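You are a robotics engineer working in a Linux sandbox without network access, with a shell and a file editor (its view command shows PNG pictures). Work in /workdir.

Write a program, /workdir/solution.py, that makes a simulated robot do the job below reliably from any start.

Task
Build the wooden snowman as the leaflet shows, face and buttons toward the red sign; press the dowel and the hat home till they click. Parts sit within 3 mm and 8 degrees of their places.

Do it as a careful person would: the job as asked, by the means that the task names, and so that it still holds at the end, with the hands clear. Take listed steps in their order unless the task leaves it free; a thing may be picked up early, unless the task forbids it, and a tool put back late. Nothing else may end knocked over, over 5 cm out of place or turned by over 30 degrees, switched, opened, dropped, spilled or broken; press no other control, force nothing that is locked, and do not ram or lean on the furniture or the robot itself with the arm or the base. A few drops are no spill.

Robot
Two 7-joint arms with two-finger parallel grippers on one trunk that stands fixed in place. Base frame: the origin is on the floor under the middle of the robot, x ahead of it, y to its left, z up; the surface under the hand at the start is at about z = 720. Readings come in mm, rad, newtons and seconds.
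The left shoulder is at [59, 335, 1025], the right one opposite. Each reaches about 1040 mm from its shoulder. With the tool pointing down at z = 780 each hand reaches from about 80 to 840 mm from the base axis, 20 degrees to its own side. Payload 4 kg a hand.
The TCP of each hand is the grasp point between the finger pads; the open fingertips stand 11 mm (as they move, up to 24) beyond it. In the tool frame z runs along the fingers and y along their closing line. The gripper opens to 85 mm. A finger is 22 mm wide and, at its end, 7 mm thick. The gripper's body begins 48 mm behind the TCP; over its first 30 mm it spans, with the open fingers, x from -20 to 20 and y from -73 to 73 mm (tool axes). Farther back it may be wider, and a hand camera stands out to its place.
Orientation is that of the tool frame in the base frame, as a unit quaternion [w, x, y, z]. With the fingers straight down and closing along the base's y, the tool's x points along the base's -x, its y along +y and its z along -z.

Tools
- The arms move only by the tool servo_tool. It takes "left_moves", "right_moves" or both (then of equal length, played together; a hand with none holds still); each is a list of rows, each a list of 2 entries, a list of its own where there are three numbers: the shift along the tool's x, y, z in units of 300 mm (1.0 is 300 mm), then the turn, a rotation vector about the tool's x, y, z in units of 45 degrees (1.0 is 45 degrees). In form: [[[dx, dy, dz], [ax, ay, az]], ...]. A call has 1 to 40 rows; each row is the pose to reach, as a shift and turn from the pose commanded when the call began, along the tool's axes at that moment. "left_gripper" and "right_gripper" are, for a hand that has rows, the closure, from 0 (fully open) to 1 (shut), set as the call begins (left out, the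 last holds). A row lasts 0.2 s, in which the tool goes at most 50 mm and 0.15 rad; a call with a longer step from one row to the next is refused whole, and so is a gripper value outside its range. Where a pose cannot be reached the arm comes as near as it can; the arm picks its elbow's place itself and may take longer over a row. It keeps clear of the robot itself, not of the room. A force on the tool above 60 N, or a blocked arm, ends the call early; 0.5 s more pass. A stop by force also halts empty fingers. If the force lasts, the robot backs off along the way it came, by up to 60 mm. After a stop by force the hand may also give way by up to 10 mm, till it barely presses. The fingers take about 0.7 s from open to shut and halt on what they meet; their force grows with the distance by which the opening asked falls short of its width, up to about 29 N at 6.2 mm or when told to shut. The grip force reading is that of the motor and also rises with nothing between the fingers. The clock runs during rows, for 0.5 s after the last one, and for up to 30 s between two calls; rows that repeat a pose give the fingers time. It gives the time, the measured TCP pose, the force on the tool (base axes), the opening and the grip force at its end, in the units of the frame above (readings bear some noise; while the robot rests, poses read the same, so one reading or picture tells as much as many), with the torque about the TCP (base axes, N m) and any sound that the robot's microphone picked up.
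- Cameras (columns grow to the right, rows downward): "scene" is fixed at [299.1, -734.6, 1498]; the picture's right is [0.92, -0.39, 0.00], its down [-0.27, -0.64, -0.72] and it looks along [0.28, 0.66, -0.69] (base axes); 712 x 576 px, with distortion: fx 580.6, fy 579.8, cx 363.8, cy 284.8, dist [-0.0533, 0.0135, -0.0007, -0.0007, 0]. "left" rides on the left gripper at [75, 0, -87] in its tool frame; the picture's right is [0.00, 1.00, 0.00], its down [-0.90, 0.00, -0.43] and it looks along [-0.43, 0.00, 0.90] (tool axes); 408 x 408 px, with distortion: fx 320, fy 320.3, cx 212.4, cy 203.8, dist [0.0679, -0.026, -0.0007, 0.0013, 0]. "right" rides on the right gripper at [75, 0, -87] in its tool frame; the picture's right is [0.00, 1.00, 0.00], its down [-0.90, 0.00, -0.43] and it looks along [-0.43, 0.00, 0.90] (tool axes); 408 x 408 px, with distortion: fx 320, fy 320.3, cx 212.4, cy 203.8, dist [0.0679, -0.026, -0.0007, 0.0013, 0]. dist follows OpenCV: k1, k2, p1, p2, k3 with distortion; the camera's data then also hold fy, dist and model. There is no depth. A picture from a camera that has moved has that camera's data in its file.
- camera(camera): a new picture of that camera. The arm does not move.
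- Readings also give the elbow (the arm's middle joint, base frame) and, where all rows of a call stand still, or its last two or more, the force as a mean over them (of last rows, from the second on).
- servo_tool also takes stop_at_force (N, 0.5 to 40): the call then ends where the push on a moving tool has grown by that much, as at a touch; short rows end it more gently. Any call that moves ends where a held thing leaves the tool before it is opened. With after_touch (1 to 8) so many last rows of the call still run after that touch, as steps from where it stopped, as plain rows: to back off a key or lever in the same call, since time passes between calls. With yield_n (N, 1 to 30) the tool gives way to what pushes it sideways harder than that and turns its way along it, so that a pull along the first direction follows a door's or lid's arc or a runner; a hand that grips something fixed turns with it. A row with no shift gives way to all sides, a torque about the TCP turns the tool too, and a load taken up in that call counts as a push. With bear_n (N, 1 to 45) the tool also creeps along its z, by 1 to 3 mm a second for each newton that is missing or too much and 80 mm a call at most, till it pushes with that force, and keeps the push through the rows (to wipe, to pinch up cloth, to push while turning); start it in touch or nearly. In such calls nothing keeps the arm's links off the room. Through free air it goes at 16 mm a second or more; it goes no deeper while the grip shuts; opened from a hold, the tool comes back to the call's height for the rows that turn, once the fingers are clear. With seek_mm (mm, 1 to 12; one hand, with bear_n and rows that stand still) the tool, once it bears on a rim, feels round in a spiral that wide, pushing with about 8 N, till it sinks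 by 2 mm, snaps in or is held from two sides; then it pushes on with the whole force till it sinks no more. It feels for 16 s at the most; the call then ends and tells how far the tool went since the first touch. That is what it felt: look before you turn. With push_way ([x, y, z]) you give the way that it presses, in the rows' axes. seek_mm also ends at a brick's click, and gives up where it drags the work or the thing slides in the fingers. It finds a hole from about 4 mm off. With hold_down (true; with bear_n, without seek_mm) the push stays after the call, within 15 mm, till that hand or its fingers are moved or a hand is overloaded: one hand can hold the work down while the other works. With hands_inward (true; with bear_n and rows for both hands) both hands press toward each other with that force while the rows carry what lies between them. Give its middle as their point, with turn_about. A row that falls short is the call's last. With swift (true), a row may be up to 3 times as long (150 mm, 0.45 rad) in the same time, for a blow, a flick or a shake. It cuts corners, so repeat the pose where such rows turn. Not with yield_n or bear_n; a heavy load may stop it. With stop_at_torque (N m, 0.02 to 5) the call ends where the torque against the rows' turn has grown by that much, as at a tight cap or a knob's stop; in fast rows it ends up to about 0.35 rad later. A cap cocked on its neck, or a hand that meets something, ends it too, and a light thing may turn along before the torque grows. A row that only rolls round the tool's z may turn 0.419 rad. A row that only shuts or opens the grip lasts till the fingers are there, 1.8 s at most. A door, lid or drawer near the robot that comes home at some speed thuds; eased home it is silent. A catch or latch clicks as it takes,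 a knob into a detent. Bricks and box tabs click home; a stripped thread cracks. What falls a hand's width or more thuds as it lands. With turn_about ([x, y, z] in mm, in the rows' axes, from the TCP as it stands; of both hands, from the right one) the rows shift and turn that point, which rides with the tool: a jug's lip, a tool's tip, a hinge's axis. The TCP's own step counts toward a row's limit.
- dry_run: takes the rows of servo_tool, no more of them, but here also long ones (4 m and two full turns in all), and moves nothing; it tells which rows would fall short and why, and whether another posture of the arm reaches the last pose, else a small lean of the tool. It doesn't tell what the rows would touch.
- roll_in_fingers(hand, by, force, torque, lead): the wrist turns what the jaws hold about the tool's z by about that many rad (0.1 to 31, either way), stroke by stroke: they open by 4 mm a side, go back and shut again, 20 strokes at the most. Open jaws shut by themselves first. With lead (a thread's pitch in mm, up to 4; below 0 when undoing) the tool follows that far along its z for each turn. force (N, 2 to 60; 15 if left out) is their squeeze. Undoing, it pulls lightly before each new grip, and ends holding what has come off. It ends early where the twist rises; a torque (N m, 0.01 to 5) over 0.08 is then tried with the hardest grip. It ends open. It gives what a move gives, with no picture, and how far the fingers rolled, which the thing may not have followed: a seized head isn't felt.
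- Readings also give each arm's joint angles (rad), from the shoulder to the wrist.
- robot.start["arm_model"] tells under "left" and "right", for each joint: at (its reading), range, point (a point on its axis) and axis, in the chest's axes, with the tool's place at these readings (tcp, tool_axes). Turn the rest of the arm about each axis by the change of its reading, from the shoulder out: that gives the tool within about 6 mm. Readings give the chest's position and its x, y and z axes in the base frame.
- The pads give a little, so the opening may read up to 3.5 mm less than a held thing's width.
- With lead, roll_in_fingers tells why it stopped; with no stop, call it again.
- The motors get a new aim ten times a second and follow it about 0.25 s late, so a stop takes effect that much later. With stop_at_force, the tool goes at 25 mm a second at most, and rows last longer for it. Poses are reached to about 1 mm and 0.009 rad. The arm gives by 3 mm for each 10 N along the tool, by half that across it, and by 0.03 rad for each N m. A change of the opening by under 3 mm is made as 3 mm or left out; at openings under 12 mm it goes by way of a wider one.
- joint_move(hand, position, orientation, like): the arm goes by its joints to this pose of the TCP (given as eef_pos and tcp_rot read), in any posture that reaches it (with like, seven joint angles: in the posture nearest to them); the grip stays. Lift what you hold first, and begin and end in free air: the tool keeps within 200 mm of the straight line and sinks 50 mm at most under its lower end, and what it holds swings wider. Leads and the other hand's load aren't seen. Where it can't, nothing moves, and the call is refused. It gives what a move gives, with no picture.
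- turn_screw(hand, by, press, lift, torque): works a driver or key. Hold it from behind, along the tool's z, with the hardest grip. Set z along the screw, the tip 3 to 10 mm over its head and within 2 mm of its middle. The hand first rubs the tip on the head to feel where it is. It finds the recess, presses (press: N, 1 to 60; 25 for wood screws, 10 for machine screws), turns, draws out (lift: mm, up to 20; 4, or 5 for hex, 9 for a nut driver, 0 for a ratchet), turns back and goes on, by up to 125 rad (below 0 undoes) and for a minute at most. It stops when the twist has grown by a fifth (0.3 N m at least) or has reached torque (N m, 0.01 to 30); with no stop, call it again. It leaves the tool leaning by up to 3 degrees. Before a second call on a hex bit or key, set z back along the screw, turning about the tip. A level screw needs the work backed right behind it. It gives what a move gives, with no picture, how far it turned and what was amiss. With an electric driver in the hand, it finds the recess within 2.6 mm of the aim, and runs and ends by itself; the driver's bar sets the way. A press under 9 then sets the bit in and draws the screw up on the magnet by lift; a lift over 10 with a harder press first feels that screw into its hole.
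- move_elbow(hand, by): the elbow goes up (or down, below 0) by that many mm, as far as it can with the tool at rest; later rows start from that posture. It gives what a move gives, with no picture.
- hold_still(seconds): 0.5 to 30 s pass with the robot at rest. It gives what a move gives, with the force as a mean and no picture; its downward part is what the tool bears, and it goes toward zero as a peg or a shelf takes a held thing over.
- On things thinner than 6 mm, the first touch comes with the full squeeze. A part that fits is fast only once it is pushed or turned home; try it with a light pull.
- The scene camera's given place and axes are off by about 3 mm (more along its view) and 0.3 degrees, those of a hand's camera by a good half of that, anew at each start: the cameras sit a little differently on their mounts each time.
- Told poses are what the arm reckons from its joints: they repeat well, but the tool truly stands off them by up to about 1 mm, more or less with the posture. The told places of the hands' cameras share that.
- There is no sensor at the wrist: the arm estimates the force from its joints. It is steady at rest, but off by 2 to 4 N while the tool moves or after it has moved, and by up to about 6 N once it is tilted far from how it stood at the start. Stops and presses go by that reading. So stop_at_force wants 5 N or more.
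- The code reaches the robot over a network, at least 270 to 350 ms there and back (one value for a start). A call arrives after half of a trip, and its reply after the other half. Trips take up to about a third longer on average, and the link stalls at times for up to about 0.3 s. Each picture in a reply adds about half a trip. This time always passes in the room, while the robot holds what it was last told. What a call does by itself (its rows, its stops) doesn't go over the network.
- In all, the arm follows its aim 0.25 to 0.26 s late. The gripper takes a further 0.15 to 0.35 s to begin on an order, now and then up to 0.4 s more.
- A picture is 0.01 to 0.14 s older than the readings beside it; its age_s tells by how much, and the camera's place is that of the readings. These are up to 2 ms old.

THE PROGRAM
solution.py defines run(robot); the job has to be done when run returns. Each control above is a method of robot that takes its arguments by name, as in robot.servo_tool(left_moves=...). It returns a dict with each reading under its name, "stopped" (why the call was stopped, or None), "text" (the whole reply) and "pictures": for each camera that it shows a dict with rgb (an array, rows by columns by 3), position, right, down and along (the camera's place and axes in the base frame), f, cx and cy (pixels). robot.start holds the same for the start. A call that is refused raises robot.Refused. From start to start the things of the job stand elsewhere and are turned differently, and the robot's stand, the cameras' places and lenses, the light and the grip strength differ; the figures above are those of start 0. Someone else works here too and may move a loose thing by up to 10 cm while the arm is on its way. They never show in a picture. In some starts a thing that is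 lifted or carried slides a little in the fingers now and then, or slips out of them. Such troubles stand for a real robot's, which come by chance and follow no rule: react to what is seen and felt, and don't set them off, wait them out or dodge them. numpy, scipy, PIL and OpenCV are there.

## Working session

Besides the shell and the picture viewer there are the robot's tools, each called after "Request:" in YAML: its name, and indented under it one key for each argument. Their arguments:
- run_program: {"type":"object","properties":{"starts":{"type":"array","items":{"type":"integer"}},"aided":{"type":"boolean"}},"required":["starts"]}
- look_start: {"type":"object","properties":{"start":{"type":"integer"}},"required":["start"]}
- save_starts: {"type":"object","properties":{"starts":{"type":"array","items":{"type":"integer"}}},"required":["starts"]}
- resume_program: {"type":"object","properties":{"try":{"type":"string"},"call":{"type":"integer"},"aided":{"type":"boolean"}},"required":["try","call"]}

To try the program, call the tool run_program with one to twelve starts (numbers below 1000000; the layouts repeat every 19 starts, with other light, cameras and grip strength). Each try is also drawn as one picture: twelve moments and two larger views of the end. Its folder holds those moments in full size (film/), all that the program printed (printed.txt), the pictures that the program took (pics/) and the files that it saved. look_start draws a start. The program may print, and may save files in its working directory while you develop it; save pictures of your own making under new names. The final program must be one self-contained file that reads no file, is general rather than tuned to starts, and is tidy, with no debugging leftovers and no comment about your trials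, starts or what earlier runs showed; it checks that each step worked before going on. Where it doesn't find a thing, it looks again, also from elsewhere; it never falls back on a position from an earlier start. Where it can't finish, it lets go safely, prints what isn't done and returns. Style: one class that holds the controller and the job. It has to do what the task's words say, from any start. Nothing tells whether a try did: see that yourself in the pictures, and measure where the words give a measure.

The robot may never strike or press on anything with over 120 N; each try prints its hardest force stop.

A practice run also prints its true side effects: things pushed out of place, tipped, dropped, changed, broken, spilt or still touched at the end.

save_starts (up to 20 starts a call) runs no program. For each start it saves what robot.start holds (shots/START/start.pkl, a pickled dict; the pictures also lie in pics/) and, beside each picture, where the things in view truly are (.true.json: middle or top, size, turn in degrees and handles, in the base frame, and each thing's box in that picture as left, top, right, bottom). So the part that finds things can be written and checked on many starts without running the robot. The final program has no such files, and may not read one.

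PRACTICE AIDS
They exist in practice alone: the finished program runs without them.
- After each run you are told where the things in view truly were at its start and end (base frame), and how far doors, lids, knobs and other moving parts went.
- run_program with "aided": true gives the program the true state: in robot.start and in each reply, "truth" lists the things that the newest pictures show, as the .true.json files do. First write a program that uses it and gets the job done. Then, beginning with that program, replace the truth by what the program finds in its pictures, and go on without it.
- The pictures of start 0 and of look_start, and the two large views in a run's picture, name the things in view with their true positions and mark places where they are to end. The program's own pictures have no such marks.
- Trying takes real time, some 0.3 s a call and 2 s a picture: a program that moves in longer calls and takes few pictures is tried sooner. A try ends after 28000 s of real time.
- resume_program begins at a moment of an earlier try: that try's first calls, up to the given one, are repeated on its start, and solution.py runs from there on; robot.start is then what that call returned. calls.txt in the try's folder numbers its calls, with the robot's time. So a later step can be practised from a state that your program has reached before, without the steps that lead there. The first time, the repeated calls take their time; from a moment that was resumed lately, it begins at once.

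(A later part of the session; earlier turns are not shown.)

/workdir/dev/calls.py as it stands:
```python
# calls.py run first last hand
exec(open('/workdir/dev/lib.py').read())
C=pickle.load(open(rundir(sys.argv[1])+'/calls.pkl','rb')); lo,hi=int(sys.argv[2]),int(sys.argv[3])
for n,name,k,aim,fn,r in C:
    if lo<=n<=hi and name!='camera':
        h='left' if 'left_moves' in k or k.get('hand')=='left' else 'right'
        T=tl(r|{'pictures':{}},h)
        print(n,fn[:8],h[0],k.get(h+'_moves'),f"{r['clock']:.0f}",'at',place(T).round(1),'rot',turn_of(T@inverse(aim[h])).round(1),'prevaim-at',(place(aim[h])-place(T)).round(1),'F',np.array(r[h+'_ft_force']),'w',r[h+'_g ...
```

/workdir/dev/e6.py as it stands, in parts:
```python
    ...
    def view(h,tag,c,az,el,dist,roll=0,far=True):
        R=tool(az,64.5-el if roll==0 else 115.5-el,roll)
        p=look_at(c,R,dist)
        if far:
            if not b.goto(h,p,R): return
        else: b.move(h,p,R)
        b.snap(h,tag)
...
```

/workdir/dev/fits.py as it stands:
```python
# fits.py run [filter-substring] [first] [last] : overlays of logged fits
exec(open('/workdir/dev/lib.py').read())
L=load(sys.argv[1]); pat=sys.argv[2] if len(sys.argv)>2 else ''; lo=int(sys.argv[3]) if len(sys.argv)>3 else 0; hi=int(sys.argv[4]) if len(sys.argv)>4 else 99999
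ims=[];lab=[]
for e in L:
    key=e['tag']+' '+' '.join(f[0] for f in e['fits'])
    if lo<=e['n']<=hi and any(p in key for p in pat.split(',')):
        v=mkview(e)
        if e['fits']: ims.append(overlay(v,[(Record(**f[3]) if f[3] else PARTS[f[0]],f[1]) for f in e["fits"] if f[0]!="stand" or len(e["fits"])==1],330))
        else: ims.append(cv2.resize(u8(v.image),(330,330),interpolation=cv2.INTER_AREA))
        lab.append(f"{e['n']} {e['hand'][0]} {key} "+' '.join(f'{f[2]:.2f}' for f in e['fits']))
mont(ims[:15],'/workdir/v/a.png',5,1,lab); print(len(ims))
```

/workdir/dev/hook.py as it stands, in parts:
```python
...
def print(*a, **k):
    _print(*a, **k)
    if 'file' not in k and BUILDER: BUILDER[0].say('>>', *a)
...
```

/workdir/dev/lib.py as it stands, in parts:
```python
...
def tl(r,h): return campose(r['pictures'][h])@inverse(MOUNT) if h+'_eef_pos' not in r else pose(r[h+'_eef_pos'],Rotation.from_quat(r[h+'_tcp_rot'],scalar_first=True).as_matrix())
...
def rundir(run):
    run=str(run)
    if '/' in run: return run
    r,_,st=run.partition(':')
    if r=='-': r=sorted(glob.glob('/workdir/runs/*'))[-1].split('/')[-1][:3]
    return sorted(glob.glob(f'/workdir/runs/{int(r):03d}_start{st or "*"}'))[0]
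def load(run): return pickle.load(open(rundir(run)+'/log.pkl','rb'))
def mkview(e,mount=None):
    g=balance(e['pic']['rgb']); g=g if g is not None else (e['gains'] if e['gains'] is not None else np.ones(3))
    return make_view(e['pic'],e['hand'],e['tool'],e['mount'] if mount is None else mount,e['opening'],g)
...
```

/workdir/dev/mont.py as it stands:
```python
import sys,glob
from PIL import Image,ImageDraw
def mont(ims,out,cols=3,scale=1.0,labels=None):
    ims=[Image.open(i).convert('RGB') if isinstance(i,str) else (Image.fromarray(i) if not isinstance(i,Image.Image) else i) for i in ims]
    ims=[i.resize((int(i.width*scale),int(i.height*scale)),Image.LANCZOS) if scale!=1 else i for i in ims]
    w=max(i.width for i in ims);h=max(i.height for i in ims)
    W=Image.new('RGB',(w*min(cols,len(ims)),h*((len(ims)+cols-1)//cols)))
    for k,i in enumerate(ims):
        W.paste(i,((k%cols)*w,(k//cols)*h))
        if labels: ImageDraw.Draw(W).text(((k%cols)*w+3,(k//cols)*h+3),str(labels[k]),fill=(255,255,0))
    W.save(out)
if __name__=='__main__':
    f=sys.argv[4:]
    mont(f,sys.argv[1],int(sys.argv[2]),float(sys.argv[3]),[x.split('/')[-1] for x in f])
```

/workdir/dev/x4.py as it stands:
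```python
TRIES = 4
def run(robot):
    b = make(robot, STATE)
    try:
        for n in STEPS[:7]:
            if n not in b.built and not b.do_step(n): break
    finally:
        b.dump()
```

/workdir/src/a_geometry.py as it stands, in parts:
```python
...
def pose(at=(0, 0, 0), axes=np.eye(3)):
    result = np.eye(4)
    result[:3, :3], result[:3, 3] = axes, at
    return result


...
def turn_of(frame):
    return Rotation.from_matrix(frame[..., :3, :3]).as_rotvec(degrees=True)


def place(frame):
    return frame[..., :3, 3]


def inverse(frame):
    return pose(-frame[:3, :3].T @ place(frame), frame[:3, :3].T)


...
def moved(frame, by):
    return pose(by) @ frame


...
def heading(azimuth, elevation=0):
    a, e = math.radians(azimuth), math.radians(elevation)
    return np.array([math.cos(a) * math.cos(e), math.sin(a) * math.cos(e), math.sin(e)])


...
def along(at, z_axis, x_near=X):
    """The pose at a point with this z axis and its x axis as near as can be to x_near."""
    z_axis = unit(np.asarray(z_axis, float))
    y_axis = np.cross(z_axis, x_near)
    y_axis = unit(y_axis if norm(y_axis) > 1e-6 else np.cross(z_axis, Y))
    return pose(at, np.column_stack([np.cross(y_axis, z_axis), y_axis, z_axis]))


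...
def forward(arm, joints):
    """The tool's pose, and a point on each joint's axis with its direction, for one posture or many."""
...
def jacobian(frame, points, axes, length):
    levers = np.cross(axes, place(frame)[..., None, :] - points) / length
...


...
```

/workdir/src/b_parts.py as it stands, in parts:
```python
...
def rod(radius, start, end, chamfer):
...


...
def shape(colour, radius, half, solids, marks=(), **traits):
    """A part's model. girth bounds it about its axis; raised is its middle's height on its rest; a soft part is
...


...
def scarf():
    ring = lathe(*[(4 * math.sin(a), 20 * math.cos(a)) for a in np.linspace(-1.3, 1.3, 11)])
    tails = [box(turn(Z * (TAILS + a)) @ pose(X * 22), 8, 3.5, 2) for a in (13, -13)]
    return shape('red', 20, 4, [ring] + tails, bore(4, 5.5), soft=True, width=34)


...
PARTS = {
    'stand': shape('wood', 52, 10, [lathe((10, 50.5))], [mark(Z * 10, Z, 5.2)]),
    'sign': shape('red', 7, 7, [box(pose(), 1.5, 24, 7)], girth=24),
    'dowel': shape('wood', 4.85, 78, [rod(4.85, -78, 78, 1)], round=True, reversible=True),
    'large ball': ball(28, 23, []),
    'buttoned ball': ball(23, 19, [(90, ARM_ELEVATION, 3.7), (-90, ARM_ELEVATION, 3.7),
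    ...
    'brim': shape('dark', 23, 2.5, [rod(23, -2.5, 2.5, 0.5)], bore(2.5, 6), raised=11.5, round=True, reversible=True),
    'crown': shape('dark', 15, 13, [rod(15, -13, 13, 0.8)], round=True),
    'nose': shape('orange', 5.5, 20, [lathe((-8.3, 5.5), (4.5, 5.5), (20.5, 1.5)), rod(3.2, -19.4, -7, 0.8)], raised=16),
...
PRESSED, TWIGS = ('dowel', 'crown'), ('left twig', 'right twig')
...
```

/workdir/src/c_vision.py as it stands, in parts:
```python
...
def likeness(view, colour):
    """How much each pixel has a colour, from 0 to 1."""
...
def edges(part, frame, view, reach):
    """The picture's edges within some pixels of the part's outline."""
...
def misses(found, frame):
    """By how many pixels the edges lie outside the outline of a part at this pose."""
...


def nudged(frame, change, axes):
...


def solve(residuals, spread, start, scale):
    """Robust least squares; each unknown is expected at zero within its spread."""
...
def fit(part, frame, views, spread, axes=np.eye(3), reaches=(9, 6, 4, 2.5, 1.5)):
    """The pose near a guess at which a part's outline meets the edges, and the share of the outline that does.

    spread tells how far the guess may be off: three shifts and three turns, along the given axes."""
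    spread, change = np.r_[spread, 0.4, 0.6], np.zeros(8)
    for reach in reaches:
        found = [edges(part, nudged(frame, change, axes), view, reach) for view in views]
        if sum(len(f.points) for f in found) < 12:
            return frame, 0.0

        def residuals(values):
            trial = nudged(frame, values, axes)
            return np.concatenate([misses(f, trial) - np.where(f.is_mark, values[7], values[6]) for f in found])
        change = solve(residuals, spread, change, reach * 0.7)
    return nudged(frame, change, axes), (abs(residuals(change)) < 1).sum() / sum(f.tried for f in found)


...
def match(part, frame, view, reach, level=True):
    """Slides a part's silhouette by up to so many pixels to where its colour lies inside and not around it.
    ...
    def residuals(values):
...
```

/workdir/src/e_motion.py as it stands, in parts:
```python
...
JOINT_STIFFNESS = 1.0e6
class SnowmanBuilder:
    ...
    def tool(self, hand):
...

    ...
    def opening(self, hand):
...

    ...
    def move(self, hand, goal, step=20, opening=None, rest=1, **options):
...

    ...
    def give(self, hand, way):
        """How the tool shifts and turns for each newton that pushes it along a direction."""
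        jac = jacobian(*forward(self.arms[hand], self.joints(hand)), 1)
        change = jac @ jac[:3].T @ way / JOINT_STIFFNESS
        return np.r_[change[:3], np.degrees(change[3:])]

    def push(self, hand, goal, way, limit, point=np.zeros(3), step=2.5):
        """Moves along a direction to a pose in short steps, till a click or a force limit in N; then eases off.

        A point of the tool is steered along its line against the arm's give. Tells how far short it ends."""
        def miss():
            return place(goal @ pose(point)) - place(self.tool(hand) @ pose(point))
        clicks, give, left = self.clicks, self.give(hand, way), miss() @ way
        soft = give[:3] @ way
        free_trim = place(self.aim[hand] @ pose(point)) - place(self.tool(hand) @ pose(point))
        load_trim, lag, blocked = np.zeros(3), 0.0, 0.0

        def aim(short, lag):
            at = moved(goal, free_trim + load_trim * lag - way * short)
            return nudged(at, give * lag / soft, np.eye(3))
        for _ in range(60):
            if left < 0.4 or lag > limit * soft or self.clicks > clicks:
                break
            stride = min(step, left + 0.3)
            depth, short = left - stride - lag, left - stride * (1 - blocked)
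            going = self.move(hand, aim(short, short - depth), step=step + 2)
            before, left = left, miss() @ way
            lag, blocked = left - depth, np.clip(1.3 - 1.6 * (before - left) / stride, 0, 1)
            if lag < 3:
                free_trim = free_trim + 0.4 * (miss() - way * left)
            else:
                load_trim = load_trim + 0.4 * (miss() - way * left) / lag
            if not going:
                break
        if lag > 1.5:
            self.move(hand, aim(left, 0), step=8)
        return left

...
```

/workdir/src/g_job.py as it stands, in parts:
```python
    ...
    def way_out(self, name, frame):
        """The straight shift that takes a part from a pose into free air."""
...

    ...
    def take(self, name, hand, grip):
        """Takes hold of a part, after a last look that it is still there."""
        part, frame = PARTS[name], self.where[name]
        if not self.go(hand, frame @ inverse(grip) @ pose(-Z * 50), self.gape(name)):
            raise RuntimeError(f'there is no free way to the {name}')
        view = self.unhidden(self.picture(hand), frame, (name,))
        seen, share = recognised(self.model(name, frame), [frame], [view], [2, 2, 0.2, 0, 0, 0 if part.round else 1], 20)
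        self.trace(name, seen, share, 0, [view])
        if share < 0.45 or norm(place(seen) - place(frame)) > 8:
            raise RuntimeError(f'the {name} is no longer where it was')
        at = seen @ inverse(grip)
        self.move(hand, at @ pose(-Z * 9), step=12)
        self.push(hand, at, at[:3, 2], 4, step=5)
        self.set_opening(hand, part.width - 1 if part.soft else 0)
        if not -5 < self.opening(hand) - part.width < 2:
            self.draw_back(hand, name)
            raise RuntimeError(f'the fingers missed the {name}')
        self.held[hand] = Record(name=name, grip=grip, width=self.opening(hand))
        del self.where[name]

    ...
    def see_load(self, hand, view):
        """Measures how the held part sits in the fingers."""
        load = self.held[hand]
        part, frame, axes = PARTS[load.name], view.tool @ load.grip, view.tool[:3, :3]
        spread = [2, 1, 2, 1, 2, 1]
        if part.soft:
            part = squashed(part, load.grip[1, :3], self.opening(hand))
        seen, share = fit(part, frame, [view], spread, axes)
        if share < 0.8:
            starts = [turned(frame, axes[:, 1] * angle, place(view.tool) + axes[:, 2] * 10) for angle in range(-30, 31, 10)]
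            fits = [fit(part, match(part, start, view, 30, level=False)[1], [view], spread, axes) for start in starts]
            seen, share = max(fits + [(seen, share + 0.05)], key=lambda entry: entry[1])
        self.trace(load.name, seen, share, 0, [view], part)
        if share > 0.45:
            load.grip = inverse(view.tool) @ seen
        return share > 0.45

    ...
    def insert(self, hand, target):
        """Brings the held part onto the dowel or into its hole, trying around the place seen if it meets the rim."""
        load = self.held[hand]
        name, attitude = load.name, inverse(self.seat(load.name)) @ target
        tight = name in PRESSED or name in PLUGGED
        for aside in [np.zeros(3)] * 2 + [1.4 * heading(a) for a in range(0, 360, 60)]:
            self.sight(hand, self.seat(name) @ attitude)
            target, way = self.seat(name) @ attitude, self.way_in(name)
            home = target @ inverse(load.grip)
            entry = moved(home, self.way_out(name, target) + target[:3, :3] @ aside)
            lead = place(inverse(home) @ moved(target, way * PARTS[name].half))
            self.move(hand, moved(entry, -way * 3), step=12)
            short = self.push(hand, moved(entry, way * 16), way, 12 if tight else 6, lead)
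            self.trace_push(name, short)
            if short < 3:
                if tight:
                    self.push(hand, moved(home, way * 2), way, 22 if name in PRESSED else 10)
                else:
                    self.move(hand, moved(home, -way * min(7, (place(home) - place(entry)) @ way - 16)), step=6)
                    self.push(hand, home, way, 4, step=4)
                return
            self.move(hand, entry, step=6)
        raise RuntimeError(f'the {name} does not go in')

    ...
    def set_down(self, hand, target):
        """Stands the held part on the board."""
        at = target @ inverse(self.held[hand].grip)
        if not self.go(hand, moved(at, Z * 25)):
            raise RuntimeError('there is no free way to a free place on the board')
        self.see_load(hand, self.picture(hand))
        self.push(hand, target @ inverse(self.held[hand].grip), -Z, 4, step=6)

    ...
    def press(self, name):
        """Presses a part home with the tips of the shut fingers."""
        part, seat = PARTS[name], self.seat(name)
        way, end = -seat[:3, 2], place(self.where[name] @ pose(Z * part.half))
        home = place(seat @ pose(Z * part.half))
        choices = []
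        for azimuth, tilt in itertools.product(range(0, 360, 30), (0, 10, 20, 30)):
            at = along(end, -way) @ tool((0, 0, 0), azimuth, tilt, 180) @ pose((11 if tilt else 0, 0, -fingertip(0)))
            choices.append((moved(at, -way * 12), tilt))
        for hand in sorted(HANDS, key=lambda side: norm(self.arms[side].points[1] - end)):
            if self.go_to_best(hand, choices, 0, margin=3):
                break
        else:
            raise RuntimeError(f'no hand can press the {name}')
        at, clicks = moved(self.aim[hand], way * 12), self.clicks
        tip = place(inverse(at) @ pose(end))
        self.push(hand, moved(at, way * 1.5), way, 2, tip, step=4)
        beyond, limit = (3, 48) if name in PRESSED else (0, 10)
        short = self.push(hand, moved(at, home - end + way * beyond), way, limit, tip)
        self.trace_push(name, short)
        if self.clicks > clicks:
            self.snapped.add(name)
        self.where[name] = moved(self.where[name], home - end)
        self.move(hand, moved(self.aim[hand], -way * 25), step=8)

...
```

```bash
cd /workdir && cat > dev/t_crown.py <<'E'
exec(open('/workdir/dev/lib.py').read())
L={e['n']:e for e in load(16)}
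def stats(part,T,views):
    T,share=fit(part,T,views,[3,3,3,0.01,0.01,0.01],reaches=(4,2.5,1.5))
    F=[edges(part,T,v,1.5) for v in views]
    r=np.concatenate([misses(f,T)[~f.is_mark] for f in F])
    return T,share,np.median(r),np.median(abs(r-np.median(r)))
def mk(n,g):
    v=mkview(L[n]); likeness(v,'white'); v.image=(255*(v.image/255)**g*(1+ (g-1)*0.8)).astype(np.float32); return v
for g in (1,1.5,2.2):
  print('gamma',g)
  for name,part,sets in [('crown',shape('dark',15,13,[rod(14.5,-13,13,1),rod(14.8,-13,-6,0.2)]),((133,135,137),(137,),(144,),(157,),(276,274),(262,260))),('brim',PARTS['brim'],((101,103,105),(105,),(131,129))),('head',PARTS['head'],((66,68,70),(70,),(99,97)))]:
    for ns in sets:
        T0=L[ns[0]]['fits'][0][1]
        if name!='head':T0=pose(place(T0))
        else: T0=L[max(ns)]['fits'][0][1]
        T,share,b,m=stats(part,T0,[mk(n,g) for n in ns])
        c=[t for t in L[ns[0]]['truth'] if name in t['name']][0]['centre']
        print('  ',name,ns,f'{(place(T)-c).round(1)} {share:.2f} {b:+.2f} {m:.2f}')
E
python dev/t_crown.py
```

```text
gamma 1
   crown (133, 135, 137) [-0.7 -1.1  1.7] 0.88 -0.61 0.41
   crown (137,) [-0.8 -0.2  2.3] 1.00 +0.23 0.14
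   crown (144,) [-1.6  1.  -0.6] 1.00 +0.01 0.06
   crown (157,) [-1.5  0.8 -0. ] 1.00 +0.08 0.08
   crown (276, 274) [ 0.2 -1.2  1.7] 0.89 -0.77 0.38
   crown (262, 260) [ 0.2 -1.3  1. ] 0.91 -0.93 0.22
   brim (101, 103, 105) [-0.7 -1.1  0.8] 0.86 -0.02 0.25
   brim (105,) [-0.6 -1.   0.6] 0.89 +0.02 0.19
   brim (131, 129) [ 0.1 -1.3  0.8] 0.81 -0.73 0.19
   head (66, 68, 70) [-0.8 -0.9 -0.1] 0.96 +0.12 0.22
   head (70,) [-0.9 -1.1  0.4] 0.99 +0.12 0.06
   head (99, 97) [-1.3 -0.5  1.2] 0.76 +0.08 0.36
gamma 1.5
   crown (133, 135, 137) [-0.7 -1.1  1.7] 0.87 -0.47 0.39
   crown (137,) [-0.7 -0.2  2.5] 1.00 +0.27 0.12
   crown (144,) [-1.5  0.9 -0.3] 1.00 +0.01 0.05
   crown (157,) [-1.4  0.7  0.2] 1.00 +0.09 0.07
   crown (276, 274) [ 0.2 -1.2  1.8] 0.86 -0.72 0.41
   crown (262, 260) [ 0.2 -1.3  1.1] 0.89 -0.94 0.24
   brim (101, 103, 105) [-0.7 -1.1  0.9] 0.87 +0.05 0.23
   brim (105,) [-0.7 -0.9  0.8] 0.89 +0.03 0.15
   brim (131, 129) [ 0.1 -1.4  0.8] 0.81 -0.59 0.19
   head (66, 68, 70) [-0.8 -0.9 -0.1] 0.95 +0.00 0.22
   head (70,) [-0.9 -1.1 -0. ] 0.99 +0.08 0.08
   head (99, 97) [-1.3 -0.5  1.2] 0.78 -0.01 0.37
gamma 2.2
   crown (133, 135, 137) [-0.7 -1.1  1.5] 0.86 -0.13 0.39
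   crown (137,) [-0.6 -0.1  2.7] 1.00 +0.31 0.12
   crown (144,) [-1.3  0.7 -0. ] 1.00 +0.02 0.08
   crown (157,) [-1.2  0.6  0.5] 1.00 +0.11 0.10
   crown (276, 274) [ 0.2 -1.2  1.8] 0.78 -0.68 0.36
   crown (262, 260) [ 0.1 -1.4  1.1] 0.79 -0.89 0.27
   brim (101, 103, 105) [-0.6 -1.1  0.9] 0.88 +0.18 0.21
   brim (105,) [-0.8 -0.8  1.2] 0.89 +0.03 0.15
   brim (131, 129) [ 0.1 -1.4  0.8] 0.78 -0.42 0.19
   head (66, 68, 70) [-0.8 -0.9 -0. ] 0.94 -0.13 0.23
   head (70,) [-0.9 -1.  -0.4] 0.99 +0.04 0.09
   head (99, 97) [-1.3 -0.5  1.3] 0.78 -0.13 0.36
```

```bash
cd /workdir && sed -i "s/,'w',r\[h+'_gripper_width'\])/,'w',r[h+'_gripper_width'],r[h+'_finger_force'])/" dev/calls.py && python dev/calls.py 16 9 30 | cut -c1-170; python dev/calls.py 16 40 47 | cut -c1-170;  python dev/calls.py 16 236 272 | cut -c1-170; python dev/fits.py 16 scarf
```

```text
9 push l 2 365 at [469.6 361.7 750.2] rot [-0.1  0.1  0.1] prevaim-at [0.2 0.1 4.3] F [ 0.6 -0.5  1.3] w 56.4 0.1
10 take l 2 368 at [469.6 361.7 750.7] rot [-0.1  0.   0.1] prevaim-at [ 0.1  0.2 -0.5] F [ 0.8 -0.2  1.8] w 33.6 3.1
11 carry l 4 369 at [469.5 362.1 775.4] rot [-0.1  0.   0.1] prevaim-at [  0.2  -0.2 -25.2] F [ 0.6 -0.5  2. ] w 33.6 2.5
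12 <genexpr r 18 374 at [ 429.5 -430.   999.8] rot [ 51.8  -3.5 -73.7] prevaim-at [ 141.6  383.5 -125.6] F [-0.4  1.1  0. ] w 84.9 0.1
13 go l 27 381 at [568.6 -37.1 969.7] rot [  0.8  -0.4 157.4] prevaim-at [ -98.9  399.  -194.5] F [ 1.3 -0.2  0. ] w 33.6 2.9
14 go l 4 383 at [573.1 -56.8 922.3] rot [-0.5 -0.6  7.7] prevaim-at [-4.8 20.2 47.7] F [ 1.3 -0.1  1.6] w 33.6 2.5
16 insert l 4 385 at [597.4 -65.9 926. ] rot [-0.4 -1.1 -0.2] prevaim-at [-24.2   9.4  -3.3] F [-0.2 -0.9  0.3] w 33.6 2.6
17 push l 2 386 at [597.2 -66.1 923.6] rot [-0.   0.2 -0. ] prevaim-at [ 0.2 -0.   3. ] F [ 1.2 -0.6  0.5] w 33.6 2.6
18 push l 2 388 at [597.3 -65.8 921.6] rot [-0.   0.2 -0. ] prevaim-at [ 0.1 -0.5  2.5] F [ 1.6 -0.5  0.8] w 33.6 2.7
19 push l 2 389 at [597.4 -66.  919.3] rot [-0.   0.2 -0. ] prevaim-at [ 0.1 -0.3  2.3] F [ 2.  -0.7  0.8] w 33.6 2.7
20 push l 2 390 at [597.4 -66.  916.2] rot [-0.1  0.1 -0. ] prevaim-at [-0.  -0.3  2.9] F [ 1.2 -1.3  0.7] w 33.6 2.1
21 push l 2 391 at [597.5 -66.1 914.4] rot [-0.1  0.1 -0. ] prevaim-at [-0.2 -0.2  2.2] F [ 1.1 -0.8  1.2] w 33.6 2.6
22 push l 2 392 at [597.  -66.1 911.7] rot [-0.1  0.1 -0. ] prevaim-at [ 0.5 -0.4  2.4] F [ 1.4 -0.9  0.9] w 33.6 2.8
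23 push l 2 394 at [597.3 -66.5 910.5] rot [-0.2  0.1 -0. ] prevaim-at [-0.1  0.3  1.1] F [ 0.5 -0.9  3.8] w 33.1 2.2
24 push l 2 395 at [596.8 -65.3 906.8] rot [-0.1  0.1 -0. ] prevaim-at [ 0.7 -1.1  2.3] F [ 1.  -0.9  4.4] w 34.5 4.6
25 insert l 9 398 at [597.4 -64.8 862.4] rot [0.1 0.  0.1] prevaim-at [-0.6 -0.5 44.4] F [0.5 1.4 1.5] w 33.6 24.7
26 push l 2 400 at [598.2 -65.8 860. ] rot [0.1 0.2 0.1] prevaim-at [-0.4  0.6  2.6] F [0.2 0.4 3.3] w 32.9 0.2
27 push l 2 401 at [597.3 -65.3 858.8] rot [-0.2  0.   0.1] prevaim-at [ 0.9 -0.3 -0.2] F [ 0.6 -0.4  5.9] w 32.9 0.6
28 push l 2 402 at [597.3 -65.4 859.1] rot [-0.1 -0.1  0.1] prevaim-at [-0.4  0.8 -4.5] F [0.7 0.  2.9] w 32.9 0.0
29 draw_bac l 2 404 at [597.3 -65.3 859.3] rot [0.1 0.2 0.1] prevaim-at [ 0.7 -0.1 -0.3] F [1.3 0.  1.1] w 55.9 0.0
30 draw_bac l 5 406 at [592.9 -65.6 903.5] rot [-0.   0.2  0.1] prevaim-at [  5.1   0.2 -44.5] F [ 2.1 -0.1  0.2] w 55.9 0.0
40 take r 5 430 at [593.4 -65.5 861.2] rot [-0.1 -0.   0.8] prevaim-at [ 3.2 -0.4 41.3] F [0.5 1.8 0.2] w 55.9 0.1
41 push r 2 431 at [594.7 -65.8 856.4] rot [-0.1 -0.  -0.1] prevaim-at [-0.4  0.   5.1] F [-0.9  1.  -0.1] w 55.9 0.0
42 push r 2 432 at [593.9 -65.4 851.8] rot [-0.1 -0.  -0.1] prevaim-at [ 1.3 -0.6  4.7] F [-1.3  0.7  0.2] w 55.9 0.1
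43 take r 2 435 at [594.1 -65.8 852.1] rot [-0.2 -0.2 -0.1] prevaim-at [ 0.8 -0.3  0.3] F [-1.1  0.1  1.3] w 34.7 4.4
44 carry r 5 436 at [594.2 -65.8 852.1] rot [-0.2 -0.1  5.3] prevaim-at [ 0.7 -0.3  0.3] F [-1.9 -0.1  0.6] w 34.7 4.2
45 draw_bac r 2 438 at [594.1 -65.9 852.1] rot [-0.2 -0.1  0.2] prevaim-at [ 0.8 -0.1  0.3] F [-1.7 -0.1 -0.4] w 56.4 0.0
46 draw_bac r 5 440 at [594.2 -65.5 897.1] rot [-0.2 -0.1  0.2] prevaim-at [  0.7  -0.5 -44.7] F [0.2 1.6 0.3] w 56.4 0.0
47 <genexpr r 16 444 at [ 540.3 -106.3  850.7] rot [ -7.8 -32.   88.7] prevaim-at [54.6 40.3 46.7] F [-2.2  1.1 -1.2] w 85.1 0.1
236 push r 2 770 at [592.8 -68.9 909.5] rot [ 0.6 -1.1  0.1] prevaim-at [-1.  -2.2 -7. ] F [-0.5  0.3  1.4] w 28.3 28.7
237 insert r 3 771 at [591.7 -68.8 921.1] rot [ 0.2 -0.3  0.1] prevaim-at [  2.  -1. -11.] F [ 0.5  0.8 -1.1] w 28.3 28.6
238 <genexpr r 4 773 at [580.3 -57.8 941.5] rot [ 0.2 -0.3  0.1] prevaim-at [ 12.7 -11.3 -19.5] F [0.3 1.3 0.7] w 28.3 28.4
240 insert r 3 775 at [590.2 -70.1 924.2] rot [ 0.2 -0.3  0.1] prevaim-at [-8.5 11.8 17.8] F [-1.2  1.8  0.5] w 28.3 28.5
241 push r 2 776 at [591.6 -70.1 921.5] rot [ 0.1 -0.2  0.1] prevaim-at [-0.2 -0.1  3.5] F [-0.2  2.2  0.1] w 28.3 29.2
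242 push r 2 778 at [591.6 -70.1 919.4] rot [ 0.1 -0.2  0.1] prevaim-at [ 0.9 -0.4  3.1] F [0.8 1.7 1.2] w 28.3 28.4
243 push r 2 779 at [591.4 -70.1 916.1] rot [ 0.1 -0.2  0.1] prevaim-at [ 1.  -0.4  3.9] F [0.5 2.6 1. ] w 28.3 28.5
244 push r 2 780 at [591.4 -70.  914. ] rot [ 0.1 -0.2  0.1] prevaim-at [ 0.8 -0.6  3.5] F [0.6 1.7 1.1] w 28.3 28.7
245 push r 2 781 at [591.6 -69.9 911.7] rot [ 0.1 -0.1  0.1] prevaim-at [ 0.8 -0.7  3.3] F [-0.7  2.1  1.4] w 28.3 29.4
246 push r 2 782 at [591.2 -70.5 909.6] rot [ 0.2 -0.2  0.1] prevaim-at [ 1.1 -0.3  2.9] F [-1.3  3.3  0.9] w 28.3 29.0
247 push r 2 784 at [590.2 -70.2 905.9] rot [ 0.1 -0.2  0.1] prevaim-at [ 1.9 -0.7  4.1] F [-1.7  1.8  0.7] w 28.3 29.1
248 push r 3 785 at [596.6 -66.8 904.2] rot [ 0.1 -0.2  0.1] prevaim-at [-4.6 -4.2  3.3] F [-2.   1.8  0.2] w 28.3 28.4
249 push r 2 786 at [596.2 -67.6 901.9] rot [-0.2 -0.   0.1] prevaim-at [ 1.7 -0.3  3.1] F [0.2 0.5 1. ] w 28.3 28.7
250 push r 2 788 at [596.3 -67.4 899.5] rot [-0.3 -0.1  0.1] prevaim-at [ 0.9 -0.9  3. ] F [-0.1  1.3  1.1] w 28.3 28.7
251 push r 2 789 at [596.7 -67.  899.3] rot [-0.2 -0.1  0.1] prevaim-at [ 0.6 -1.   0.7] F [-0.3  0.9  4.2] w 28.3 29.2
252 push r 2 790 at [595.2 -67.  898.8] rot [-0.1  0.2  0.1] prevaim-at [ 2.  -0.9 -1.3] F [1.1 1.4 6.6] w 28.3 28.7
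253 push r 2 792 at [594.8 -67.1 898.7] rot [ 0.2 -0.5  0.1] prevaim-at [ 0.1 -1.9 -3.7] F [1.  1.6 8.3] w 28.3 28.5
254 push r 2 793 at [595.3 -67.2 898.6] rot [ 0.3 -0.4  0.2] prevaim-at [-0.6 -2.2 -5.7] F [ 0.1  1.7 12. ] w 28.3 28.8
255 push r 2 794 at [595.  -67.4 898.6] rot [ 0.4 -0.4  0.2] prevaim-at [-0.4 -2.5 -7.7] F [ 0.4  2.5 14.4] w 28.3 29.4
256 push r 3 796 at [596.3 -67.  899.5] rot [ 0.6 -1.2  0.2] prevaim-at [ -1.9  -3.2 -10.4] F [ 0.4  1.2 -0.3] w 28.3 29.2
257 draw_bac r 2 797 at [596.3 -67.  899.6] rot [ 0.1 -0.1  0.2] prevaim-at [ 1.3 -0.7  0.6] F [ 0.6  1.3 -0.2] w 46.5 0.0
258 draw_bac r 5 799 at [595.4 -65.8 944.6] rot [ 0.1 -0.1  0.2] prevaim-at [  2.2  -1.9 -44.4] F [-1.1  1.  -1.1] w 46.5 0.1
259 <genexpr r 10 803 at [595.6 -93.2 947. ] rot [45.9 21.1 -1.4] prevaim-at [ 1.  26.8 -1.9] F [-1.7  0.8  0. ] w 85.1 0.1
261 <genexpr r 16 808 at [ 607.9 -107.2  937. ] rot [ -0.1  61.7 -80.8] prevaim-at [-11.3  13.5  11.1] F [-3.   1.4 -1.1] w 85.1 0.1
263 <genexpr r 18 813 at [596.3 -68.1 939.2] rot [-49.6 -34.8  90.6] prevaim-at [ 12.9 -39.7  -1.5] F [0.3 0.2 0.7] w 0.0 22.8
264 push r 2 814 at [597.  -68.2 934.9] rot [ 0.1 -0.1 -0. ] prevaim-at [ 0.4 -0.1  5.2] F [-2.3  0.8  1.2] w 0.0 23.3
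265 push r 2 816 at [597.2 -68.1 931.7] rot [ 0.1 -0.1 -0. ] prevaim-at [ 1.2 -0.5  4.4] F [-2.  -0.2  1.2] w 0.0 23.5
266 push r 2 817 at [597.5 -68.  927.5] rot [ 0.1 -0.  -0. ] prevaim-at [ 1.1 -0.6  4.6] F [-1.7 -0.8  2.4] w 0.0 23.0
267 push r 2 818 at [597.6 -67.8 926.5] rot [ 0.2 -0.3 -0. ] prevaim-at [ 0.8 -1.1  1.6] F [-1.9 -0.3  3.9] w 0.0 23.4
268 push r 2 820 at [595.1 -66.7 926.1] rot [ 0.2 -0.2 -0. ] prevaim-at [ 3.3 -2.3  0.8] F [-1.1 -1.1  6.6] w 0.0 18.9
269 push r 2 821 at [594.2 -66.7 926.3] rot [ 0.  0. -0.] prevaim-at [ 1.7 -0.7 -1.9] F [ 0.  -0.3  8.2] w 0.0 19.5
270 push r 2 822 at [593.8 -66.6 925.1] rot [ 0.1 -0.3 -0. ] prevaim-at [ 0.4 -1.5 -3.2] F [ 0.2 -0.4 10.6] w 0.0 18.9
271 push r 2 823 at [594.5 -66.7 925.2] rot [ 0.2 -0.5 -0. ] prevaim-at [-0.6 -1.6 -5.8] F [-0.3 -0.2  3.5] w 0.0 23.5
272 press r 5 825 at [595.  -66.1 950.3] rot [ 0.  -0.2  0.1] prevaim-at [  0.8  -1.1 -24.8] F [-0.8  2.5 -0.5] w 0.0 23.3
9
```

View /workdir/v/a.png

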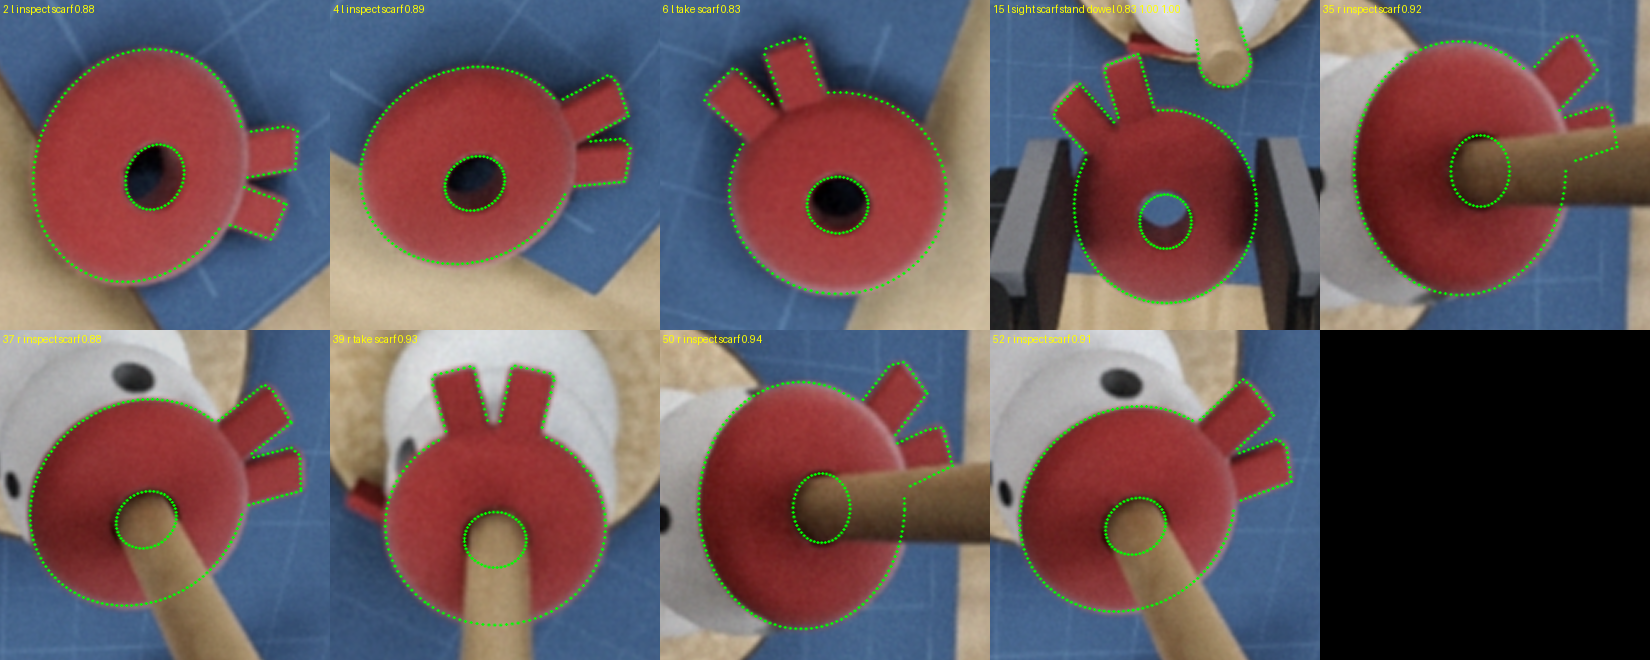

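```bash
cd /workdir && cat > dev/t_soft.py <<'E'
exec(open('/workdir/dev/lib.py').read())
st=pickle.loads(pickle.load(open(rundir(16)+'/states.pkl','rb'))['end'][1])
for run,rng in ((16,range(250,272)),(10,range(40,82))):
  C=pickle.load(open(rundir(run)+'/calls.pkl','rb'))
  for (n,name,k,aim,fn,r),nx in zip(C,C[1:]):
    if n in rng and name!='camera':
        h='left' if 'left_moves' in k else 'right'
        jac=jacobian(*forward(st['arms'][h],np.array(r[h+'_joint angles'])),1)
        ch=jac@jac[:3].T@Z/1e6
        T=tl(r|{'pictures':{}},h); d=place(T)-place(nx[3][h])
        if r[h+'_ft_force'][2]>5: print(run,n,'model',ch[:3].round(2),np.degrees(ch[3:]).round(3),'lag',d.round(1),turn_of(T@inverse(nx[3][h])).round(1),'F',r[h+'_ft_force'])
E
python dev/t_soft.py
```

```text
16 252 model [0.17 0.09 0.44] [ 0.02 -0.05 -0.  ] lag [0.3 2.  3.8] [ 0.1 -0.3  0.1] F [1.1, 1.4, 6.6]
16 253 model [0.17 0.09 0.44] [ 0.02 -0.05 -0.  ] lag [0.1 2.3 5.8] [ 0.2 -0.6  0.1] F [1.0, 1.6, 8.3]
16 254 model [0.17 0.09 0.44] [ 0.02 -0.05 -0.  ] lag [0.7 2.7 7.7] [ 0.4 -0.6  0.2] F [0.1, 1.7, 12.0]
16 255 model [0.17 0.09 0.44] [ 0.02 -0.05 -0.  ] lag [0.6 2.8 9.5] [ 0.5 -0.6  0.2] F [0.4, 2.5, 14.4]
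16 268 model [0.16 0.09 0.45] [ 0.02 -0.05 -0.  ] lag [-0.8  0.7  1.7] [ 0.1 -0.2 -0. ] F [-1.1, -1.1, 6.6]
16 269 model [0.15 0.09 0.44] [ 0.02 -0.05 -0.  ] lag [-0.   1.4  4.4] [ 0.2 -0.5 -0. ] F [0.0, -0.3, 8.2]
16 270 model [0.15 0.09 0.44] [ 0.02 -0.05 -0.  ] lag [-0.1  1.7  5.7] [ 0.2 -0.5 -0. ] F [0.2, -0.4, 10.6]
10 50 model [0.17 0.1  0.44] [ 0.02 -0.04 -0.  ] lag [0.4 0.6 3.9] [-0.  -0.3  0.1] F [0.0, 0.6, 5.3]
10 51 model [0.17 0.1  0.44] [ 0.02 -0.04 -0.  ] lag [0.5 1.  4.5] [ 0.  -0.4  0.2] F [-0.2, 0.6, 7.3]
10 52 model [0.17 0.1  0.44] [ 0.02 -0.04 -0.  ] lag [1.4 0.8 6.2] [ 0.3 -0.2 -0. ] F [0.1, 1.5, 9.4]
10 56 model [0.17 0.1  0.44] [ 0.02 -0.04 -0.  ] lag [1.8 1.2 6.9] [ 0.2 -0.4  0.2] F [0.9, 1.6, 9.0]
10 73 model [0.16 0.09 0.44] [ 0.02 -0.04 -0.  ] lag [0.6 0.5 4.7] [ 0.3 -0.1  0. ] F [0.7, 0.6, 6.2]
10 74 model [0.16 0.09 0.44] [ 0.02 -0.04 -0.  ] lag [1.6 1.  6.9] [ 0.2 -0.4 -0.2] F [0.5, 0.8, 9.4]
10 75 model [0.16 0.09 0.44] [ 0.02 -0.04 -0.  ] lag [1.1 1.2 8.9] [ 0.  -0.4  0. ] F [0.5, 1.1, 12.0]
10 76 model [0.16 0.09 0.44] [ 0.02 -0.04 -0.  ] lag [ 2.3  1.1 10.8] [ 0.3 -0.7 -0.2] F [0.5, 1.6, 14.8]
10 77 model [0.16 0.09 0.44] [ 0.02 -0.04 -0.  ] lag [ 2.3  1.6 12.9] [ 0.2 -0.8  0. ] F [0.6, 1.1, 16.0]
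10 78 model [0.16 0.09 0.44] [ 0.02 -0.04 -0.  ] lag [ 2.4  2.  13.6] [ 0.5 -0.6 -0.2] F [0.2, 1.5, 16.5]
10 79 model [0.16 0.09 0.44] [ 0.02 -0.04 -0.  ] lag [ 3.2  1.8 13.9] [ 0.6 -0.7  0. ] F [-0.6, 0.5, 18.3]
```

```bash
cd /workdir && python - <<'E'
def rep(f,*pairs):
    s=open(f).read()
    for a,b in pairs:
        assert s.count(a)==1,(f,a,s.count(a))
        s=s.replace(a,b)
    open(f,'w').write(s)
open('dev/rep.py','w').write('''def rep(f,*pairs):
    f='/workdir/src/'+f if '/' not in f else f
    s=open(f).read()
    for a,b in pairs:
        assert s.count(a)==1,(f,a,s.count(a))
        s=s.replace(a,b)
    open(f,'w').write(s)
''')
rep('src/b_parts.py',("'crown': shape('dark', 15, 13, [rod(15, -13, 13, 0.8)], round=True)","'crown': shape('dark', 14.8, 13, [rod(14.5, -13, 13, 1), rod(14.8, -13, -6, 0.2)], round=True)"),("soft=True, width=34","soft=True, width=36.5"))
rep('src/c_vision.py',('''        def residuals(values):
            trial = nudged(frame, values, axes)
            return np.concatenate([misses(f, trial) - np.where(f.is_mark, values[7], values[6]) for f in found])
        change = solve(residuals, spread, change, reach * 0.7)
''','''        def residuals(values):
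            trial = nudged(frame, values, axes)
            return np.concatenate([misses(f, trial) - np.where(f.is_mark, values[7], values[6]) for f in found])
        weight = min(1, 40 * len(views) / sum(len(f.points) for f in found))
        change = solve(residuals, spread * math.sqrt(weight), change, reach * 0.7)
'''),("np.r_[spread, 0.4, 0.6]","np.r_[spread, 0.5, 0.6]"))
rep('src/e_motion.py',('''        change = jac @ jac[:3].T @ way / JOINT_STIFFNESS
        return np.r_[change[:3], np.degrees(change[3:])]''','''        change, fingers = jac @ jac[:3].T @ way / JOINT_STIFFNESS, self.tool(hand)[:3, 2]
        return np.r_[change[:3] + 0.15 * (way + fingers * (fingers @ way)), np.degrees(change[3:])]'''),
('''        Tells how far short it ends.''' if 0 else '''against the arm's give. Tells how far short it ends."""''','''against the arm's give. Tells how far short it ends, which
        is infinite if the robot has stopped the move."""'''),
('''            if left < 0.4 or lag > limit * soft or self.clicks > clicks:''','''            if left < 0.4 or lag > limit * soft or self.clicks > clicks or not going:'''),
('''            if not going:
                break
        if lag > 1.5:
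            self.move(hand, aim(left, 0), step=8)
        return left''','''        if lag > 1.5 and going:
            self.move(hand, aim(left, 0), step=8)
        return left if going else math.inf'''),
("load_trim, lag, blocked = np.zeros(3), 0.0, 0.0","load_trim, lag, blocked, going = np.zeros(3), 0.0, 0.0, True"))
rep('src/g_job.py',('''        self.held[hand] = Record(name=name, grip=grip, width=self.opening(hand))
''','''        grip = inverse(self.tool(hand)) @ seen
        self.held[hand] = Record(name=name, grip=moved(grip, -Y * grip[1, 3]), width=self.opening(hand))
'''),
('''        part, frame, axes = PARTS[load.name], view.tool @ load.grip, view.tool[:3, :3]
        spread = [2, 1, 2, 1, 2, 1]
''','''        part, frame = PARTS[load.name], view.tool @ load.grip
        axes = along(place(frame), Z, np.cross(view.tool[:3, 1], Z))[:3, :3]
'''),
("seen, share = fit(part, frame, [view], spread, axes)\n        if share < 0.8:","seen, share = fit(part, frame, [view], [0.6, 0.6, 2, 1, 2, 1], axes)\n        if share < 0.7:"),
("fits = [fit(part, match(part, start, view, 30, level=False)[1], [view], spread, axes) for start in starts]",
 "fits = [fit(part, match(part, start, view, 30, level=False)[1], [view], [4, 1, 4, 2, 6, 2], axes)\n                    for start in starts]"),
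("seen, share = max(fits + [(seen, share + 0.05)]","seen, share = max(fits + [(seen, share + 0.1)]"),
('''        for aside in [np.zeros(3)] * 2 + [1.4 * heading(a) for a in range(0, 360, 60)]:''','''        for ahead, aside in ((0, 0), (1.3, 0), (-1.3, 0), (0, 1.3), (0, -1.3), (2.6, 0), (-2.6, 0), (0, 0)):'''),
('''            entry = moved(home, self.way_out(name, target) + target[:3, :3] @ aside)
''','''            across = home[:3, 1]
            entry = moved(home, self.way_out(name, target) + aside * across + ahead * np.cross(across, way))
'''),
("22 if name in PRESSED else 10","16 if name in PRESSED else 10"),
("12 if tight else 6, lead","8 if tight else 4, lead"),
("self.push(hand, at, at[:3, 2], 4, step=5)","self.push(hand, at, at[:3, 2], 3, step=5)"),
("self.push(hand, home, way, 4, step=4)","self.push(hand, home, way, 3, step=4)"),
("-Z, 4, step=6)","-Z, 3, step=6)"),
("way, 2, tip, step=4)","way, 1.5, tip, step=4)"),
)
E
python dev/state.py 14 scarf;  dev/build.sh dev/_state.py dev/x4.py
```

```text
/workdir/runs/014_start0 call 71
1654 solution.py
```

Request:
resume_program:
  try: "014_start0"
  call: 160
  aided: true

```text
start 0: the program ran to its end; ended at 688 s after 173 calls; force stops 0; side effects: none; picture: runs/017_start0/film.png
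truly, at the start (base frame, mm): large ball middle [694.0, 38.0, 749.0], turned -54.0 degrees; buttoned ball middle [582.0, -268.0, 745.0], turned 175.0 degrees; felt scarf middle [468.0, 360.0, 730.0], turned 104.0 degrees; snowman head middle [505.0, 144.0, 742.0], turned -152.0 degrees; hat brim middle [655.0, -285.0, 737.0], turned -90.0 degrees; carrot nose middle [535.0, 205.0, 742.0], turned 180.0 degrees; twig arm middle [515.0, 297.0, 742.0], turned 90.0 degrees; twig arm middle [525.0, -397.0, 742.0], turned -90.0 degrees; long dowel middle [665.0, -185.0, 804.0], turned 180.0 degrees; hat crown middle [599.0, -403.0, 739.0], turned -66.0 degrees; log stand middle [595.0, -65.0, 743.0], turned -90.0 degrees; snowman project board middle [575.0, -65.0, 738.0], turned -90.0 degrees; snowman leaflet middle [869.0, -136.0, 853.0], turned -95.0 degrees
truly, at the end (base frame, mm): large ball middle [595.0, -66.0, 769.0], turned 37.0 degrees; buttoned ball middle [595.0, -66.0, 811.0], turned -87.0 degrees; felt scarf middle [600.0, -63.0, 834.0], turned -90.0 degrees; snowman head middle [596.0, -66.0, 854.0], turned -90.0 degrees; hat brim middle [596.0, -66.0, 872.0], turned 88.0 degrees; carrot nose middle [535.0, 205.0, 742.0], turned 180.0 degrees; twig arm middle [515.0, 297.0, 742.0], turned 90.0 degrees; twig arm middle [525.0, -397.0, 742.0], turned -90.0 degrees; long dowel middle [595.0, -66.0, 810.0], turned 0.0 degrees; hat crown middle [595.0, -66.0, 889.0], turned -65.0 degrees; log stand middle [595.0, -65.0, 743.0], turned -90.0 degrees; snowman project board middle [575.0, -65.0, 738.0], turned -90.0 degrees; snowman leaflet middle [869.0, -136.0, 853.0], turned -95.0 degrees
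```

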